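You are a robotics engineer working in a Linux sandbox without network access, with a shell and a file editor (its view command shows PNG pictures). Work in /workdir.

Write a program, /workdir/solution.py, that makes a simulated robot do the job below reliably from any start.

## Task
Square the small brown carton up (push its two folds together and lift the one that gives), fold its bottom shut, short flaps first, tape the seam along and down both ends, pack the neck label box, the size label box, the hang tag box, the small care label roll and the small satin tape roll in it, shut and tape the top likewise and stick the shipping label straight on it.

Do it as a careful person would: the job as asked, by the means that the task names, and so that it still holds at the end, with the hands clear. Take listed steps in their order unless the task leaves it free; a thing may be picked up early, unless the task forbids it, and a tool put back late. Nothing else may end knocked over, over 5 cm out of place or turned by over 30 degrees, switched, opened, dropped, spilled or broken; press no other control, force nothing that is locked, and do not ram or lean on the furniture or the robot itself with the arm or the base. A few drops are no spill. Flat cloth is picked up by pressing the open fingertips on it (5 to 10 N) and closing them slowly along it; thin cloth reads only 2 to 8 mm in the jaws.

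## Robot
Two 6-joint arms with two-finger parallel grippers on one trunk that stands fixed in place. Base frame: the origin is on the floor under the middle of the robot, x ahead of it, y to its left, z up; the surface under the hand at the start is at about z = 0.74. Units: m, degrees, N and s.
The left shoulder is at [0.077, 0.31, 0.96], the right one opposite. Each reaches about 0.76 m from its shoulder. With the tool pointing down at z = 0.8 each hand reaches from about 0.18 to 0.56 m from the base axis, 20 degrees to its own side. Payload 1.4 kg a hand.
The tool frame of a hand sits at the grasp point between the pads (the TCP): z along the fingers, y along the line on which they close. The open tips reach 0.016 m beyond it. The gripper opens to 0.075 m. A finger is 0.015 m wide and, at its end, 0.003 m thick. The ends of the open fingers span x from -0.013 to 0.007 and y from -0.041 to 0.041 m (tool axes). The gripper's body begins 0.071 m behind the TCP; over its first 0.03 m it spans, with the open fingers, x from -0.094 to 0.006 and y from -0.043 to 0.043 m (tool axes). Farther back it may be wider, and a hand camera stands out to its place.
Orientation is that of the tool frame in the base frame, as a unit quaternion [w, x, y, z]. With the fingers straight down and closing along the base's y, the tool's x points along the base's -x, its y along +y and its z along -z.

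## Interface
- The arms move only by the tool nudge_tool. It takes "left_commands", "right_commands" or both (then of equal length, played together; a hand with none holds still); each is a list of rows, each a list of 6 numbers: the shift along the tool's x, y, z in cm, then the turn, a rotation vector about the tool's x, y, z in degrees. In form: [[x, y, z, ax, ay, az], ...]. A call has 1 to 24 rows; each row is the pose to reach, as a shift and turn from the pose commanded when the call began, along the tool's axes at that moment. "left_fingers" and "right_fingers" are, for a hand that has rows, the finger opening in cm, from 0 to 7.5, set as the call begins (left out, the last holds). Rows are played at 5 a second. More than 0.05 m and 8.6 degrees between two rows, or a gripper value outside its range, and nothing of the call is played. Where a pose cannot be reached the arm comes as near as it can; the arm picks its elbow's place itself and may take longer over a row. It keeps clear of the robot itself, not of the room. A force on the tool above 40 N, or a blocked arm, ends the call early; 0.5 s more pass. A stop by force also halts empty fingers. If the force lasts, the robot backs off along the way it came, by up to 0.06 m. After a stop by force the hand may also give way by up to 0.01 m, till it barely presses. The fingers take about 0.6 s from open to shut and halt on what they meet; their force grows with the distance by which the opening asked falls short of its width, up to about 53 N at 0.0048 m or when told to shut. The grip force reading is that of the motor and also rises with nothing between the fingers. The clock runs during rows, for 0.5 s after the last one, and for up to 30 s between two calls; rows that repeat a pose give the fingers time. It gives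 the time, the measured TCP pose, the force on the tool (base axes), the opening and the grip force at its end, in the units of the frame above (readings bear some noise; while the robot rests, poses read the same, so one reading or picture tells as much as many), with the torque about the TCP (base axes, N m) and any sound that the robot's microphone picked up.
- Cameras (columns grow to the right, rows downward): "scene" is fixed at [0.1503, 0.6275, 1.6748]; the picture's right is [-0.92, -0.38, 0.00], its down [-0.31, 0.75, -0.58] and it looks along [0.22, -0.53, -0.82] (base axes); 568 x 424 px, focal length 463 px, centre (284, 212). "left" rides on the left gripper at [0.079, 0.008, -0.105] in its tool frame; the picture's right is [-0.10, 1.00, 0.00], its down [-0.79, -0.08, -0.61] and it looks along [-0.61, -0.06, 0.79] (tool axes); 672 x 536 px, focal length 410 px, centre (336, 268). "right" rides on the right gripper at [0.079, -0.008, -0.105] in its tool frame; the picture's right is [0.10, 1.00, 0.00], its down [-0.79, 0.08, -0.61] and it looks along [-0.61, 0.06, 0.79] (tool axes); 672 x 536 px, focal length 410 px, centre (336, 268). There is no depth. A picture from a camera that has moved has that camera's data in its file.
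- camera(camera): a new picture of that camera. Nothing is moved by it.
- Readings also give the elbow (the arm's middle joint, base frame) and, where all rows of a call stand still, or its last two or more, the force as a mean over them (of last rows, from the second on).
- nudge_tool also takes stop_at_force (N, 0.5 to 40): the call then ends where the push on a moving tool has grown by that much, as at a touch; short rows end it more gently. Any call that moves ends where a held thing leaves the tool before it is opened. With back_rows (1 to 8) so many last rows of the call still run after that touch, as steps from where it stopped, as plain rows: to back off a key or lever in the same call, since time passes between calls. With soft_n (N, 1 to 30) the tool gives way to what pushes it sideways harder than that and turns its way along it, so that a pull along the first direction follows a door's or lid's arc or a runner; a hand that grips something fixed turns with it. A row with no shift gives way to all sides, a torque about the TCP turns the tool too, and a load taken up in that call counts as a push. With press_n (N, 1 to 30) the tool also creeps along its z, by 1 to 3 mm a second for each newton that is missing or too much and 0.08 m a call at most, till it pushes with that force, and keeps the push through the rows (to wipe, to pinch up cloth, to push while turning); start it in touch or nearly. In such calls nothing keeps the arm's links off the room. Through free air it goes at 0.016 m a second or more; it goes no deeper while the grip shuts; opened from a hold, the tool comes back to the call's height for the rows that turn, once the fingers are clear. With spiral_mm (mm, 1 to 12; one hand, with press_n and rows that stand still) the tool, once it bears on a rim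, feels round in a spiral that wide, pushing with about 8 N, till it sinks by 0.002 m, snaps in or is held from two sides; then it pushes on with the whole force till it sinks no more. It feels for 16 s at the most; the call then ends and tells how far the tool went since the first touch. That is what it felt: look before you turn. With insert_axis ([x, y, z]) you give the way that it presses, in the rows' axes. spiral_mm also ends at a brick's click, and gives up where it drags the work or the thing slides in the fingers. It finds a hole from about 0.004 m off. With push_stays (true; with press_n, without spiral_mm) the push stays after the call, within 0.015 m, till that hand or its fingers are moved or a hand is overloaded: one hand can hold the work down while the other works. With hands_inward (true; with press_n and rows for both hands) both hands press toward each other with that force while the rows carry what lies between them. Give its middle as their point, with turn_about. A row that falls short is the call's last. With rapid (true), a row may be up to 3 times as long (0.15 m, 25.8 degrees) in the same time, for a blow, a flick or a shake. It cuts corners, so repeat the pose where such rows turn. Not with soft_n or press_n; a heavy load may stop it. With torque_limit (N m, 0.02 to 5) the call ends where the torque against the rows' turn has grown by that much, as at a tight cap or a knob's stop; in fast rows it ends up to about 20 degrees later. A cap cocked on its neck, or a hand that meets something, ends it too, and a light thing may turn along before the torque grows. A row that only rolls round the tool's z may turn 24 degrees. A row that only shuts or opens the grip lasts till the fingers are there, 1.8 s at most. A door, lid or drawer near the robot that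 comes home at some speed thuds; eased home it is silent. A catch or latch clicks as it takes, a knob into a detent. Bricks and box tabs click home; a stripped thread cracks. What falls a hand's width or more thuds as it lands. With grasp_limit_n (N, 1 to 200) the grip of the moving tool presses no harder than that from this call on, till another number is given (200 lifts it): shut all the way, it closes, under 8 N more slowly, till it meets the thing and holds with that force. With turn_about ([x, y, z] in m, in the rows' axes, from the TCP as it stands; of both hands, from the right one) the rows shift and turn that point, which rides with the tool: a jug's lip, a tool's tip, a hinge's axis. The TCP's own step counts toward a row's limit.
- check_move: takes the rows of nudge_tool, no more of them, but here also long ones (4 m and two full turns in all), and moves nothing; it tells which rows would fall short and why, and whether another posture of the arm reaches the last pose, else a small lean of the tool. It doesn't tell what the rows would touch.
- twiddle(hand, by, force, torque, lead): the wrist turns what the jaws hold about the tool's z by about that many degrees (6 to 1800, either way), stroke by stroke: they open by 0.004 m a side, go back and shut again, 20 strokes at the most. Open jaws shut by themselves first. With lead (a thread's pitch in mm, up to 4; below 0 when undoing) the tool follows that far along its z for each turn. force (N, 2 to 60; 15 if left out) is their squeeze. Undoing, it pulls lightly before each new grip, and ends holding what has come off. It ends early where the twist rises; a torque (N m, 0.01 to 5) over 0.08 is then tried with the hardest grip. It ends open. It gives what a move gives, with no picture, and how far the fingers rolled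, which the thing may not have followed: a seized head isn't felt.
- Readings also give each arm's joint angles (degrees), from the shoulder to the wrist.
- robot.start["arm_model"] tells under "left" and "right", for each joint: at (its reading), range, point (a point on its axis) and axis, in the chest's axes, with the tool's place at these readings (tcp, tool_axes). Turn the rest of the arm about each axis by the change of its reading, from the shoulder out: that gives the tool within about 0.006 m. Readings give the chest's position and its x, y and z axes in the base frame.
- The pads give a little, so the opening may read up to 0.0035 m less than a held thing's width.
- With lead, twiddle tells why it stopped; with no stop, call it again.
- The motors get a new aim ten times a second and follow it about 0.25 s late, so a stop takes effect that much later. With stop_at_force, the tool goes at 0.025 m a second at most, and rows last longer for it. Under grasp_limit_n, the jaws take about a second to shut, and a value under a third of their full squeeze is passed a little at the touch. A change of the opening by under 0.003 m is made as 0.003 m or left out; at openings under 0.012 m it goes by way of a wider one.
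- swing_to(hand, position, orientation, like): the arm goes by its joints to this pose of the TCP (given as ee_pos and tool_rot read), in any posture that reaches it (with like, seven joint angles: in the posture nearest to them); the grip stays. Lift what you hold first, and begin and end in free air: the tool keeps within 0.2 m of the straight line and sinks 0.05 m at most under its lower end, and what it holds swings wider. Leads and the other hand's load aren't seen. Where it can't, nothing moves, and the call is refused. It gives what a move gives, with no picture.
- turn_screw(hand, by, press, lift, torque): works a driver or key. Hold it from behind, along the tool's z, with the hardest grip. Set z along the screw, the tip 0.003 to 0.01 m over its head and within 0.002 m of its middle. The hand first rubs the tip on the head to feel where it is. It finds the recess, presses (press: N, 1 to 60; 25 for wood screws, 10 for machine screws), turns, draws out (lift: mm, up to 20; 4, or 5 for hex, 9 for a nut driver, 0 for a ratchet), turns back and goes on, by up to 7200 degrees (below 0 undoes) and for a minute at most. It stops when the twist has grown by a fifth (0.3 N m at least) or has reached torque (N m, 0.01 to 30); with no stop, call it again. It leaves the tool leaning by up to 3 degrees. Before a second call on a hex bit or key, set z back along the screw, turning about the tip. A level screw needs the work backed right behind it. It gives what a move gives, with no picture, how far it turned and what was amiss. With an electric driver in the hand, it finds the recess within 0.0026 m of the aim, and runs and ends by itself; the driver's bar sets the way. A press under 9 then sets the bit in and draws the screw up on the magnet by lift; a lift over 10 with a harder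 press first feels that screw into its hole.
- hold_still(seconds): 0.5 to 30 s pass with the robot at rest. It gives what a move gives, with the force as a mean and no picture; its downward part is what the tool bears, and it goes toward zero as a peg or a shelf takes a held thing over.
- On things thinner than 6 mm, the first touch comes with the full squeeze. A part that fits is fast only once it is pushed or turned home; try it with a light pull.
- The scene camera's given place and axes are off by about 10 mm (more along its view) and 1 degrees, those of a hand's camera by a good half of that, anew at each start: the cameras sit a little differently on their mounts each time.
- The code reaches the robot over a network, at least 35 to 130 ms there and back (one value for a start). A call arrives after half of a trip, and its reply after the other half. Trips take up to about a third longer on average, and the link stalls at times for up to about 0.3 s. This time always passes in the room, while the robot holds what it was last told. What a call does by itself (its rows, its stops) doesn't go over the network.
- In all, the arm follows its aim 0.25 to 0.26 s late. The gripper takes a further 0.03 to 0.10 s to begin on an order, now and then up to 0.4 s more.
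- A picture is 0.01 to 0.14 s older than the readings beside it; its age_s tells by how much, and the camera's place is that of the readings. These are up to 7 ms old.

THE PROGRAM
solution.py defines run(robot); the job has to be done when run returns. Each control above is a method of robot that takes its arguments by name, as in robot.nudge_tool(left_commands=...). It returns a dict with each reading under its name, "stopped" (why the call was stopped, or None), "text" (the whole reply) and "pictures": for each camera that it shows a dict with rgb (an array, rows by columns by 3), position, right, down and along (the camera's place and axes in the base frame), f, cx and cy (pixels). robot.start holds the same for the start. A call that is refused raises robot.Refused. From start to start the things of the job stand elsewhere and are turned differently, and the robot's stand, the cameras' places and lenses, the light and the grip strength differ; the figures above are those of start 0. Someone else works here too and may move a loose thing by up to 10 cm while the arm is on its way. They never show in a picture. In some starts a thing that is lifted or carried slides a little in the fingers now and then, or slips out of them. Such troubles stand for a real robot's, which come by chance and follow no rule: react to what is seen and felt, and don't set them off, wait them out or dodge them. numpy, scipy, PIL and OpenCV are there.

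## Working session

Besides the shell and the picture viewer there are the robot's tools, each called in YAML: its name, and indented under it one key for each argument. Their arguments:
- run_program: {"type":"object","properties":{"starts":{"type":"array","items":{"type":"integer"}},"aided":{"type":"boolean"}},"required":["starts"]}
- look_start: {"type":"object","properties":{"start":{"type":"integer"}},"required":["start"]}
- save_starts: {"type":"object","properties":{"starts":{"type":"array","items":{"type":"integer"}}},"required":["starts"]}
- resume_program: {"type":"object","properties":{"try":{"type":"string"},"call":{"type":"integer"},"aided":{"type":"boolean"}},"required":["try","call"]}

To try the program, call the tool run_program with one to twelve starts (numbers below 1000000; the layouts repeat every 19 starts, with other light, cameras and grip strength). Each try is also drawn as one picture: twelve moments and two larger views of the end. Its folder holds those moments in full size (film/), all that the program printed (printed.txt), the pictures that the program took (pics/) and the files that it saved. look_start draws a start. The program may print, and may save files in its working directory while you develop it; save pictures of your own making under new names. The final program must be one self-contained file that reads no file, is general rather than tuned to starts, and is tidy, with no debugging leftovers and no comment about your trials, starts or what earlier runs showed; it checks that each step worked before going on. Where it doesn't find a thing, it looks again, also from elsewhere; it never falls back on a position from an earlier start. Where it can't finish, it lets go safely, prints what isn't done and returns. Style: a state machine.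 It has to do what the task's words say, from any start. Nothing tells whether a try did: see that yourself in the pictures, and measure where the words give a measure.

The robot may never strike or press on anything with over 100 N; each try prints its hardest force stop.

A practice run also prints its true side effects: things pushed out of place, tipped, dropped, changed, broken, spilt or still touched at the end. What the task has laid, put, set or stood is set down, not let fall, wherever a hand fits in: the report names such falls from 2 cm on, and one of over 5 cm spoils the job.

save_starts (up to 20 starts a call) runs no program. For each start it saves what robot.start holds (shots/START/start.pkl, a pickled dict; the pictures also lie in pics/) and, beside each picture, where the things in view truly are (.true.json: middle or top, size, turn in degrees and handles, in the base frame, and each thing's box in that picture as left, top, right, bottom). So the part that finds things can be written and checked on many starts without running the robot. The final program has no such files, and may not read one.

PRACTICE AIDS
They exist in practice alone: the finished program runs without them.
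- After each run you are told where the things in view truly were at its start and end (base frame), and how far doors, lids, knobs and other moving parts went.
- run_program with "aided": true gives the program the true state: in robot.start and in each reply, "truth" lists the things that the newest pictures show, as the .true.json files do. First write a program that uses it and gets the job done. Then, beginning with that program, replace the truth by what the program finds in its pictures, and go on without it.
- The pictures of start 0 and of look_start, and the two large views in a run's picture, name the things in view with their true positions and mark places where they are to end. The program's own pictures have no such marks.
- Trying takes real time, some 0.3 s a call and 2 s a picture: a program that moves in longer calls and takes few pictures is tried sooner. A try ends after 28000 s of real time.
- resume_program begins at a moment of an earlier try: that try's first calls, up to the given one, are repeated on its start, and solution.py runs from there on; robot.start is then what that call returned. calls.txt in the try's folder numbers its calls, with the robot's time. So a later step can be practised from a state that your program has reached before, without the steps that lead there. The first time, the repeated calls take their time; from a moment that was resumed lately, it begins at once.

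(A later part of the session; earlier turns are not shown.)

```bash
cd /workdir && wc -l src/*.py
```

```text
   178 src/a_geometry.py
   207 src/b_arm.py
   163 src/c_planning.py
   137 src/d_rig.py
   269 src/e_models.py
   167 src/f_vision.py
   247 src/g_fitting.py
   227 src/h_eyes.py
   307 src/i_handling.py
   274 src/j_layout.py
   622 src/k_job.py
  2798 total
```

```bash
cd /workdir && cat src/e_models.py
```

```text
# ------------------------------------------------------------------------------------ the things of the job

class Colour(enum.IntFlag):
    FLOOR, TABLE, CARD, TAPE, RED, PINK, GREEN, YELLOW, BLUE, WHITE, DARK = (1 << k for k in range(11))


@dataclass(frozen=True)
class Thing:
    """Something on the table: solids are its shape, marks the part of that in its colour, boxes what arms avoid."""
    x: float
    y: float
    yaw: float
    other_colours, period, supports = Colour.WHITE, 180, ()

    @property
    def frame(self):
        return pose(rot_z(self.yaw), (self.x, self.y, TABLE))

    @property
    def place(self):
        return vec(self.x, self.y, self.yaw)

    def placed(self, place):
        return replace(self, x=float(place[0]), y=float(place[1]), yaw=float(place[2]))

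    def at(self, *point):
        return apply(self.frame, vec(*point))

    def over(self, *point):
        """A point in level axes that start on the table under the thing."""
        return vec(self.x, self.y, TABLE) + rot_z(self.yaw) @ point

    def toward(self, direction):
        return rot_z(self.yaw) @ direction

    def solids(self):
        return [corners(box) for box in self.boxes()]

    def marks(self):
        return self.solids()

    def turns(self, point):
        """The ways in which it may be turned if it stands at a point."""
        return range(-self.period // 2, self.period // 2, 20)

    def unknowns(self, spreads):
        """What a fit may vary, and by about how much."""
        return spreads

    def points(self):
        return np.vstack(self.marks())


LENGTH, WIDTH, CARD, FLAP = 0.22, 0.15, 0.0035, 0.0765
LONG_HINGE, SHORT_HINGE, LID = 0.0505, 0.0465, 0.0523
FLAPS = {'near': -EX, 'right': -EY, 'far': EX, 'left': EY}


@dataclass(frozen=True)
class Carton(Thing):
    """A tube of four walls with a flap at either end of each.

    Its frame sits in the middle of the tube: y along the seam to the left, z toward the end that is being
    worked on. The stance is 'lying' (on a long wall, whose middle is x and y), 'inverted' (on its open top
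    flaps) or 'upright'. wall is the angle at the corners of the tube; a flap is at 90 when it is shut.
    """
    stance: str = 'lying'
    wall: float = 2.0
    near: float = 0.0
    right: float = 0.0
    far: float = 0.0
    left: float = 0.0
    name, colour, other_colours = 'carton', Colour.CARD | Colour.TAPE, Colour.DARK

    @property
    def across(self):
        return vec(sin(self.wall), -cos(self.wall), 0) * WIDTH

    def frame(self):
        if self.stance == 'lying':
            R = rot_z(self.yaw) @ np.column_stack([EZ, EY, -EX])
            return pose(R, vec(self.x, self.y, TABLE + CARD) + R @ self.across / 2)
        height = LID if self.stance == 'upright' else LONG_HINGE + FLAP
        return pose(rot_z(self.yaw), (self.x, self.y, TABLE + height))

    def shut(self):
        return replace(self, **dict.fromkeys(FLAPS, 90.0))

    def opened(self):
        return replace(self, **dict.fromkeys(FLAPS, 0.0))

    def turned_over(self):
        """It has much the same outline either way up: bottom shut and up, or top open and up."""
        if self.stance == 'inverted':
            return replace(self.opened(), stance='upright', wall=180 - self.wall)
        return replace(self.shut(), stance='inverted', wall=180 - self.wall)

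    def unknowns(self, spreads):
        return spreads if self.stance == 'lying' else {'wall': 2.5, **spreads}

    def panels(self):
        """Middles, axes and half sizes of the four walls, the four upper and the four lower flaps."""
        along = np.array([-EY, unit(self.across), EY, -unit(self.across)])
        out = np.cross(along, EZ)
        middle = np.array([-self.across, -EY * LENGTH, self.across, EY * LENGTH]) / 2
        half, hinge = vec(LENGTH, WIDTH, LENGTH, WIDTH) / 2, vec(LONG_HINGE, SHORT_HINGE, LONG_HINGE, SHORT_HINGE)
        ones = np.ones(4)
        parts = [(middle + out * CARD / 2, np.tile(EZ, (4, 1)), out, half, hinge)]
        lower = 90.0 * ones if self.stance == 'upright' else 0 * ones
        for up, angles in ((EZ, vec(self.near, self.right, self.far, self.left)), (-EZ, lower)):
            c, s = cos(angles)[:, None], sin(angles)[:, None]
            way, face = up * c - out * s, out * c + up * s
            parts.append((middle + out * CARD / 2 + np.outer(hinge, up) + way * FLAP / 2, way, face,
                          half - 0.00275, ones * FLAP / 2))
        centres, ways, faces, lengths, heights = (np.concatenate(column) for column in zip(*parts))
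        R = self.frame[:3, :3] @ np.stack([np.cross(ways, faces), ways, faces], 2)
        return apply(self.frame, centres), R, np.column_stack([lengths, heights, np.full(12, CARD / 2)])

    def solids(self):
        centres, R, halves = self.panels()
        return list(centres[:, None] + (SIGNS * halves[:, None]) @ R.transpose(0, 2, 1))

    def boxes(self):
        return [(pose(R, centre), half) for centre, R, half in zip(*self.panels())]


@dataclass(frozen=True)
class Good(Thing):
    """A box or a roll to be packed; base is the height of its underside."""
    name: str = ''
    size: tuple = ()
    colour: Colour = Colour.WHITE
    round: bool = False
    base: float = TABLE

    @property
    def frame(self):
        return pose(rot_z(self.yaw), (self.x, self.y, self.base))

    def boxes(self):
        length, width, height = self.size
        return [block((-length / 2, -width / 2, 0), (length / 2, width / 2, height), self.frame)]

    def solids(self):
        if self.round:
            return [apply(self.frame, cylinder(0, 0, self.size[0] / 2, 0, self.size[2]))]
        return super().solids()

    def turns(self, point):
        return [self.yaw] if self.round else super().turns(point)

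    def unknowns(self, spreads):
        return {key: spread for key, spread in spreads.items() if key != 'yaw' or not self.round}

    def balls(self, tool):
        """Balls that cover it, in the frame of a tool that holds it."""
        points = apply(inverse(tool), lattice([(T, half - 0.012) for T, half in self.boxes()], 0.04))
        return np.c_[points, np.full(len(points), 0.014)]


class PrintedRoll(Good):
    """A roll whose own colour is too like the table's; it is known by the mouth of its card core."""

    def marks(self):
        return [apply(self.frame, cylinder(0, 0, 0.0222, self.size[2], self.size[2]))]


GOODS = (Good(0, 0, 0, 'neck label box', (0.09, 0.05, 0.034), Colour.GREEN),
         Good(0, 0, 0, 'size label box', (0.075, 0.045, 0.03), Colour.YELLOW),
         Good(0, 0, 0, 'hang tag box', (0.095, 0.052, 0.036), Colour.BLUE),
         PrintedRoll(0, 0, 0, 'care label roll', (0.055, 0.055, 0.032), Colour.CARD, True),
         Good(0, 0, 0, 'satin tape roll', (0.055, 0.055, 0.032), Colour.PINK, True))


@dataclass(frozen=True)
class Gun(Thing):
    """The tape gun, lying on its side; its frame is in its middle, with x from the handle to the roller."""
    base: float = TABLE
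    name, colour, other_colours, period = 'tape gun', Colour.RED | Colour.PINK, Colour.TAPE | Colour.CARD, 360

    @property
    def frame(self):
        return pose(rot_z(self.yaw), (self.x, self.y, self.base + 0.029))

    def marks(self):
        return [corners(block((-0.151, -0.03, -0.012), (-0.023, -0.008, 0.012), self.frame)),
                apply(self.frame, cylinder(0.038, 0.008, 0.037, 0.025, 0.025))]

    def boxes(self):
        return [block(low, high, self.frame) for low, high in (
            ((-0.154, -0.03, -0.029), (-0.01, -0.008, 0.018)), ((-0.017, -0.047, -0.029), (0.093, 0.063, 0.029)),
            ((0.06, -0.063, -0.029), (0.154, 0.0, 0.027)))]


@dataclass(frozen=True)
class Feeder(Thing):
    """What the shipping label lies on; it has the label's place."""
    name, colour = 'label feeder', Colour.DARK

    def boxes(self):
        return [block((-0.027, -0.06, 0), (0.093, 0.06, 0.075), self.frame)]


@dataclass(frozen=True)
class Label(Thing):
    """The shipping label; x runs from the end that overhangs the feeder to the end that lies on it."""
    z: float = TABLE + 0.075
    name, colour, supports = 'shipping label', Colour.WHITE, (Feeder, Carton)

    @property
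    def frame(self):
        return pose(rot_z(self.yaw), (self.x, self.y, self.z))

    def boxes(self):
        return [block((-0.0513, -0.033, 0), (0.0513, 0.033, 0), self.frame)]


@dataclass(frozen=True)
class Board(Thing):
    """The instruction board, which leans back along x from the middle of its foot."""
    name, colour, other_colours, period = 'board', Colour.WHITE, ~Colour.WHITE, 360

    def marks(self):
        return [corners(self.slab(0.003))]

    def boxes(self):
        return [self.slab(0.15)]

    def turns(self, point):
        return azimuth(point) + np.arange(-40, 41, 20)

    def slab(self, thickness):
        return block((0, -0.213, 0), (thickness, 0.213, 0.341), self.frame @ pose(rot(EY, 29.7), ZERO))


@dataclass(frozen=True)
class Table(Thing):
    """The table top, with x toward its back. Its boxes are the walls and furniture that may stand round it."""
    name = 'table'

    def boxes(self):
        return [block(low, high, self.frame) for low, high in (
            ((0.38, -0.9, -0.1), (0.7, 0.9, 1)), ((-0.06, -0.9, -0.1), (0.38, -0.61, 1)),
            ((-0.06, 0.61, -0.1), (0.38, 0.9, 1)))]

    def solids(self):
        return []

    def margin(self, points):
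        """How far inside the table's edge each point lies."""
        local = (points[..., :2] - (self.x, self.y)) @ rot_z(self.yaw)[:2, :2]
        return (vec(0.35, 0.6) - np.abs(local)).min(-1)


class Scene(dict):
    """The things on the table by name, as they were last seen or left."""

    def note(self, thing):
        self[thing.name] = thing
        return thing

    def others(self, *things):
        return [other for other in self.values() if all(other.name != thing.name for thing in things)]

    def boxes(self, *without):
        return [box for other in self.others(*without) for box in other.boxes()]
```

```bash
cd /workdir && cat src/g_fitting.py
```

```text
# -------------------------------------------------------------------------------- fitting models to pictures

def filled(mask):
    """Each patch of a mask grown to its hull, so that print and labels on a thing count as part of it."""
    mask = cv2.morphologyEx(mask.astype(np.uint8), cv2.MORPH_OPEN, disc(1))
    for contour in cv2.findContours(cv2.dilate(mask, disc(2)), cv2.RETR_EXTERNAL, cv2.CHAIN_APPROX_SIMPLE)[0]:
        patch = cv2.drawContours(np.zeros_like(mask), [contour], 0, 1, -1) & mask
        cv2.fillConvexPoly(mask, cv2.convexHull(cv2.findNonZero(patch)), 1)
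    return mask > 0


def closed(mask):
    """A mask with its holes and narrow gaps filled."""
    mask = cv2.morphologyEx(mask.astype(np.uint8), cv2.MORPH_CLOSE, disc(4))
    cv2.drawContours(mask, cv2.findContours(mask, cv2.RETR_EXTERNAL, cv2.CHAIN_APPROX_SIMPLE)[0], -1, 1, -1)
    return cv2.morphologyEx(mask, cv2.MORPH_OPEN, disc(2)) > 0


class Evidence:
    """What one picture says about a thing: 1 where it shows it, -1 where it does not, 0 where it cannot tell."""

    def __init__(self, view, thing, others=()):
        self.view = view
        hiding = [solid for other in others if not isinstance(other, thing.supports) for solid in other.solids()]
        unknown = ~view.clear | view.cover(hiding, 3)
        wanted = view.has(thing.colour) & ~unknown
        if isinstance(thing, Label):
            wanted = closed(wanted)
        else:
            unknown |= view.has(Colour.DARK)
        if isinstance(thing, (Good, Board)):
            wanted = filled(wanted)
        self.score = np.where(wanted, 1, np.where(unknown, 0, -1)).astype(np.int8)
        self.coarse = cv2.resize(self.score.astype(np.float32), None, fx=0.5, fy=0.5, interpolation=cv2.INTER_AREA)

    def amount(self, point, radius):
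        """How many pixels show the colour near a point."""
        return (self.view.cover([point + radius * SPHERE]) & (self.score > 0)).sum()

    def overlap(self, solids):
        mask = silhouette([self.view.pixels(solid) for solid in solids], 0.5)
        return cv2.mean(self.coarse, mask)[0] * cv2.countNonZero(mask)

    def edges(self, solids, camera, reach):
        """Samples of the model's outline that the picture could show, and the nearest edge to each."""
        pixels = [project(camera, self.view.focal, solid) for solid in solids]
        flat, samples, first = np.vstack(pixels), [], 0
        for own in pixels:
            hull = cv2.convexHull(own.astype(np.float32), returnPoints=False).ravel() + first
            for i, j in zip(hull, np.roll(hull, -1)):
                count = int(min(math.dist(flat[i], flat[j]), 900) / 6 + 0.7)
                samples += [(i, j, (k + 0.5) / count) for k in range(count)]
            first += len(own)
        i, j, t = np.reshape(samples, (-1, 3)).T
        i, j, t = i.astype(int), j.astype(int), t[:, None]
        way = flat[j] - flat[i]
        at, normal = flat[i] + way * t, unit(way[:, ::-1] * (1, -1))
        outer = lookup(silhouette(pixels), at[:, None] + normal[:, None] * vec(2, 4)[:, None]).max(1) == 0
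        offsets = np.arange(-reach - 4, reach + 5)
        profile = lookup(self.score, at[:, None] + normal[:, None] * offsets[:, None]).astype(int)
        windows = np.lib.stride_tricks.sliding_window_view(profile, 9, axis=1)
        step = windows @ (0, 1, 1, 1, 0, -1, -1, -1, -1)
        best = np.argmax(np.where(step >= 5, step - 0.2 * np.abs(offsets[4:-4]), -99), axis=1)
        found = outer & (step.max(1) >= 5)
        testable = outer & (found | np.all(profile[:, reach:reach + 9:4] != 0, axis=1))
        near = at[found] + normal[found] * offsets[4:-4][best[found], None]
        return Edges(i[found], j[found], t[found], normal[found], self.sharpened(near, normal[found]), testable.sum())

    def sharpened(self, pixels, normals):
        """Moves each point along its normal to where the colour is halfway between inside and outside."""
        if not len(pixels):
            return pixels
        places = (pixels[:, None] + normals[:, None] * np.linspace(-3.5, 3.5, 15)[:, None]).astype(np.float32)
        colours = cv2.remap(self.view.rgb, places[..., 0], places[..., 1], cv2.INTER_LINEAR).astype(float)
        colours -= 0.8 * colours.mean(2, keepdims=True)
        inside, outside = colours[:, :3].mean(1, keepdims=True), colours[:, -3:].mean(1, keepdims=True)
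        share = ((colours - outside) * (inside - outside)).sum(2) / (((inside - outside) ** 2).sum(2) + 1)
        return pixels + normals * (np.clip(share, 0, 1).sum(1, keepdims=True) / 2 - 3.75)


@dataclass
class Edges:
    """Edge points of a picture, each tied to a place between two corners of the model."""
    first: np.ndarray
    second: np.ndarray
    share: np.ndarray
    normals: np.ndarray
    pixels: np.ndarray
    testable: int

    def misses(self, corner_pixels):
        a, b = corner_pixels[self.first], corner_pixels[self.second]
        return ((a + (b - a) * self.share - self.pixels) * self.normals).sum(1)


STAGES = ((18, 7.0), (9, 3.5), (5, 2.0), (3, 1.2))


def adjust(misses, x, scale):
    """Robust least squares for unknowns whose prior is zero with unit spread; also what the data tell of them."""
    for _ in range(3):
        r = misses(x)
        J = np.column_stack([(misses(x + 1e-3 * e) - r) / 1e-3 for e in np.eye(len(x))])
        weights = 1 / ((1 + (r / scale) ** 2) * scale) ** 2
        information = J.T @ (J * weights[:, None])
        x = x - np.linalg.solve(information + np.eye(len(x)), J.T @ (weights * r) + x)
    return x, information


def varied(thing, spreads, x):
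    return replace(thing, **{key: getattr(thing, key) + spread * float(v)
                             for (key, spread), v in zip(spreads.items(), x)})


def search(thing, evidence, spreads):
    """The nearby state of a thing that covers most of its colour and least else, and that cover."""
    def cost(x):
        solids = varied(thing, spreads, x).marks()
        return -sum(item.overlap(solids) for item in evidence) / size + 0.01 * x @ x

    size = 1 + sum(item.view.cover(thing.marks()).sum() for item in evidence) / 4
    count = len(spreads)
    simplex = np.vstack([np.zeros(count), np.eye(count)]) - 0.3
    result = minimize(cost, simplex[0], method='Nelder-Mead',
                      options={'initial_simplex': simplex, 'xatol': 0.04, 'fatol': 0.004, 'maxfev': 50 * count})
    return varied(thing, spreads, result.x), -result.fun * size


def refine(thing, evidence, spreads, start=None):
    """Fits a thing's outline to the edges; also the share of the outline that then lies on an edge."""
    def misses(x):
        points = varied(thing, spreads, x).points()
        slips = 1.5 * x[len(spreads):].reshape(-1, 2)
        return np.concatenate([found.misses(item.view.pixels(points) + slip)
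                               for item, found, slip in zip(evidence, edges, slips)])

    x = np.r_[[(getattr(start or thing, key) - getattr(thing, key)) / spread for key, spread in spreads.items()],
              np.zeros(2 * len(evidence))]
    for reach, scale in STAGES:
        solids = varied(thing, spreads, x).marks()
        edges = [item.edges(solids, item.view.camera, reach + 2) for item in evidence]
        x = adjust(misses, x, scale)[0]
    ranges = [math.dist(item.view.camera[:3, 3], thing.at(0, 0, 0)) for item in evidence]
    tolerance = np.repeat(np.maximum(2, 0.7 / np.array(ranges)), [len(found.first) for found in edges])
    matched = (np.abs(misses(x)) < tolerance).sum()
    return varied(thing, spreads, x), matched / (8 + sum(found.testable for found in edges))


def fit(thing, views, spreads, others=()):
    """The state of a thing as the views show it, and how well it then matches them (0 to 1)."""
    def matters(other, view):
        nearer = math.dist(other.at(0, 0, 0), view.camera[:3, 3]) < math.dist(thing.at(0, 0, 0), view.camera[:3, 3])
        return nearer or (other.colour | other.other_colours) & thing.colour

    evidence = [Evidence(view, thing, [other for other in others if matters(other, view)]) for view in views]
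    return refine(thing, evidence, spreads, search(thing, evidence, spreads)[0])


# --------------------------------------------------------------------------------------------- calibration

ARM_SPREADS = np.r_[1, 1, 1.5, 3.5, 3.5, 3.5, [0.01] * 3, [0.6] * 3, [0.006] * 3, [0.7] * 3]
SIGHTING_SPREADS = vec(0.03, 0.03, 0.03, 6, 6, 6)
SIGHTING_NOISE = vec(0.0006, 0.0006, 0.0006, 0.12, 0.12, 0.12)
TIP_CORNER = vec(0.005, 0.0025, 0.017)


def nudge(x):
    return pose(turned(x[3:6]), x[:3])


def sighting(view, carton, roughly):
    """The camera's pose in the frame of the flat carton, with the weights of its six errors, or None."""
    evidence = Evidence(view, carton)
    if roughly:
        carton = search(carton, [evidence], {'x': 0.04, 'y': 0.04, 'yaw': 6})[0]
    solids, points, x = carton.solids(), carton.points(), np.zeros(6)

    def misses(y):
        return edges.misses(project(view.camera @ nudge(y * SIGHTING_SPREADS), view.focal, points))

    for reach, scale in STAGES:
        edges = evidence.edges(solids, view.camera @ nudge(x * SIGHTING_SPREADS), reach)
        x, information = adjust(misses, x, scale)
    if (np.abs(misses(x)) < 1.5).sum() < max(50, 0.65 * edges.testable):
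        return None
    spread = np.linalg.inv(information + 1e-3 * np.eye(6)) * np.outer(SIGHTING_SPREADS, SIGHTING_SPREADS)
    weights = np.linalg.cholesky(np.linalg.inv(spread + np.diag(SIGHTING_NOISE ** 2))).T
    return view, inverse(carton.frame) @ view.camera @ nudge(x * SIGHTING_SPREADS), weights


def fingertip_pixels(arm, views):
    """Where the open fingertips are in the picture: they stay grey while table and carton pass behind."""
    tint = np.mean([np.abs(view.rgb[..., 0].astype(np.float32) - view.rgb[..., 2]) for view in views], 0)
    tint, found = cv2.GaussianBlur(tint, (0, 0), 1.0), []
    for side in (1, -1):
        corner = (TIP_CORNER + EY * views[0].width / 2) * (1, side, 1)
        column, row = project(arm.lens, arm.focal, corner[None])[0].astype(int)
        window = tint[row - 45:row + 70, column - 60:column + 60]
        grey = (window < (np.percentile(window, 3) + np.median(window)) / 2).astype(np.uint8)
        _, labels, stats, _ = cv2.connectedComponentsWithStats(cv2.morphologyEx(grey, cv2.MORPH_OPEN, disc(1)))
        if len(stats) > 1:
            rows, columns = np.nonzero(labels == 1 + np.argmax(stats[1:, 4]))
            if rows.min() > 3:
                found.append((corner, vec(column - 60 + columns[rows < rows.min() + 3].mean(),
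                                          row - 45 + rows.min() - 0.5)))
    return found


def calibrate(arms, views, carton):
    """Finds the arms' joint offsets, bases and camera mounts from their views of the flat carton."""
    spreads = {'x': 0.05, 'y': 0.05, 'yaw': 10}
    tips = {arm: fingertip_pixels(arm, [view for view in views if view.arm is arm]) for arm in arms}

    def adopt(x):
        for arm, values in zip(arms, x[3:].reshape(2, -1) * ARM_SPREADS):
            middle = pose(np.eye(3), (0.35, 0, 0.8))
            arm.offset, arm.mount = values[:6], nudge(values[12:])
            arm.base = middle @ nudge(values[6:12]) @ inverse(middle)
        return varied(carton, spreads, x)

    def errors(x):
        frame, out = adopt(x).frame, [x]
        for view, seen, weights in sightings:
            error = inverse(frame @ seen) @ view.arm.tool(view.q) @ view.lens @ view.arm.mount
            skew = deg(error[[2, 0, 1], [1, 2, 0]] - error[[1, 2, 0], [2, 0, 1]]) / 2
            out.append(weights @ np.r_[error[:3, 3], skew])
        for arm in arms:
            out += [(project(arm.lens @ arm.mount, arm.focal, corner[None])[0] - pixel) / 2
                    for corner, pixel in tips[arm]]
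        return np.concatenate(out)

    x = np.zeros(3 + 2 * len(ARM_SPREADS))
    for roughly in (True, False):
        now = adopt(x)
        sightings = [found for view in views if (found := sighting(view, now, roughly))]
        if min(sum(view.arm is arm for view, _, _ in sightings) for arm in arms) < 4:
            raise Setback('the flat carton was not seen well enough to calibrate the arms')
        x = least_squares(errors, x, loss='soft_l1', f_scale=3, max_nfev=12).x
        scatter = np.sqrt(np.mean(errors(x) ** 2))
        for view in views:
            view.arm.calibrated = True
            view.place()
    if scatter > 5:
        raise Setback('the views of the flat carton do not agree')
    return adopt(x)
```

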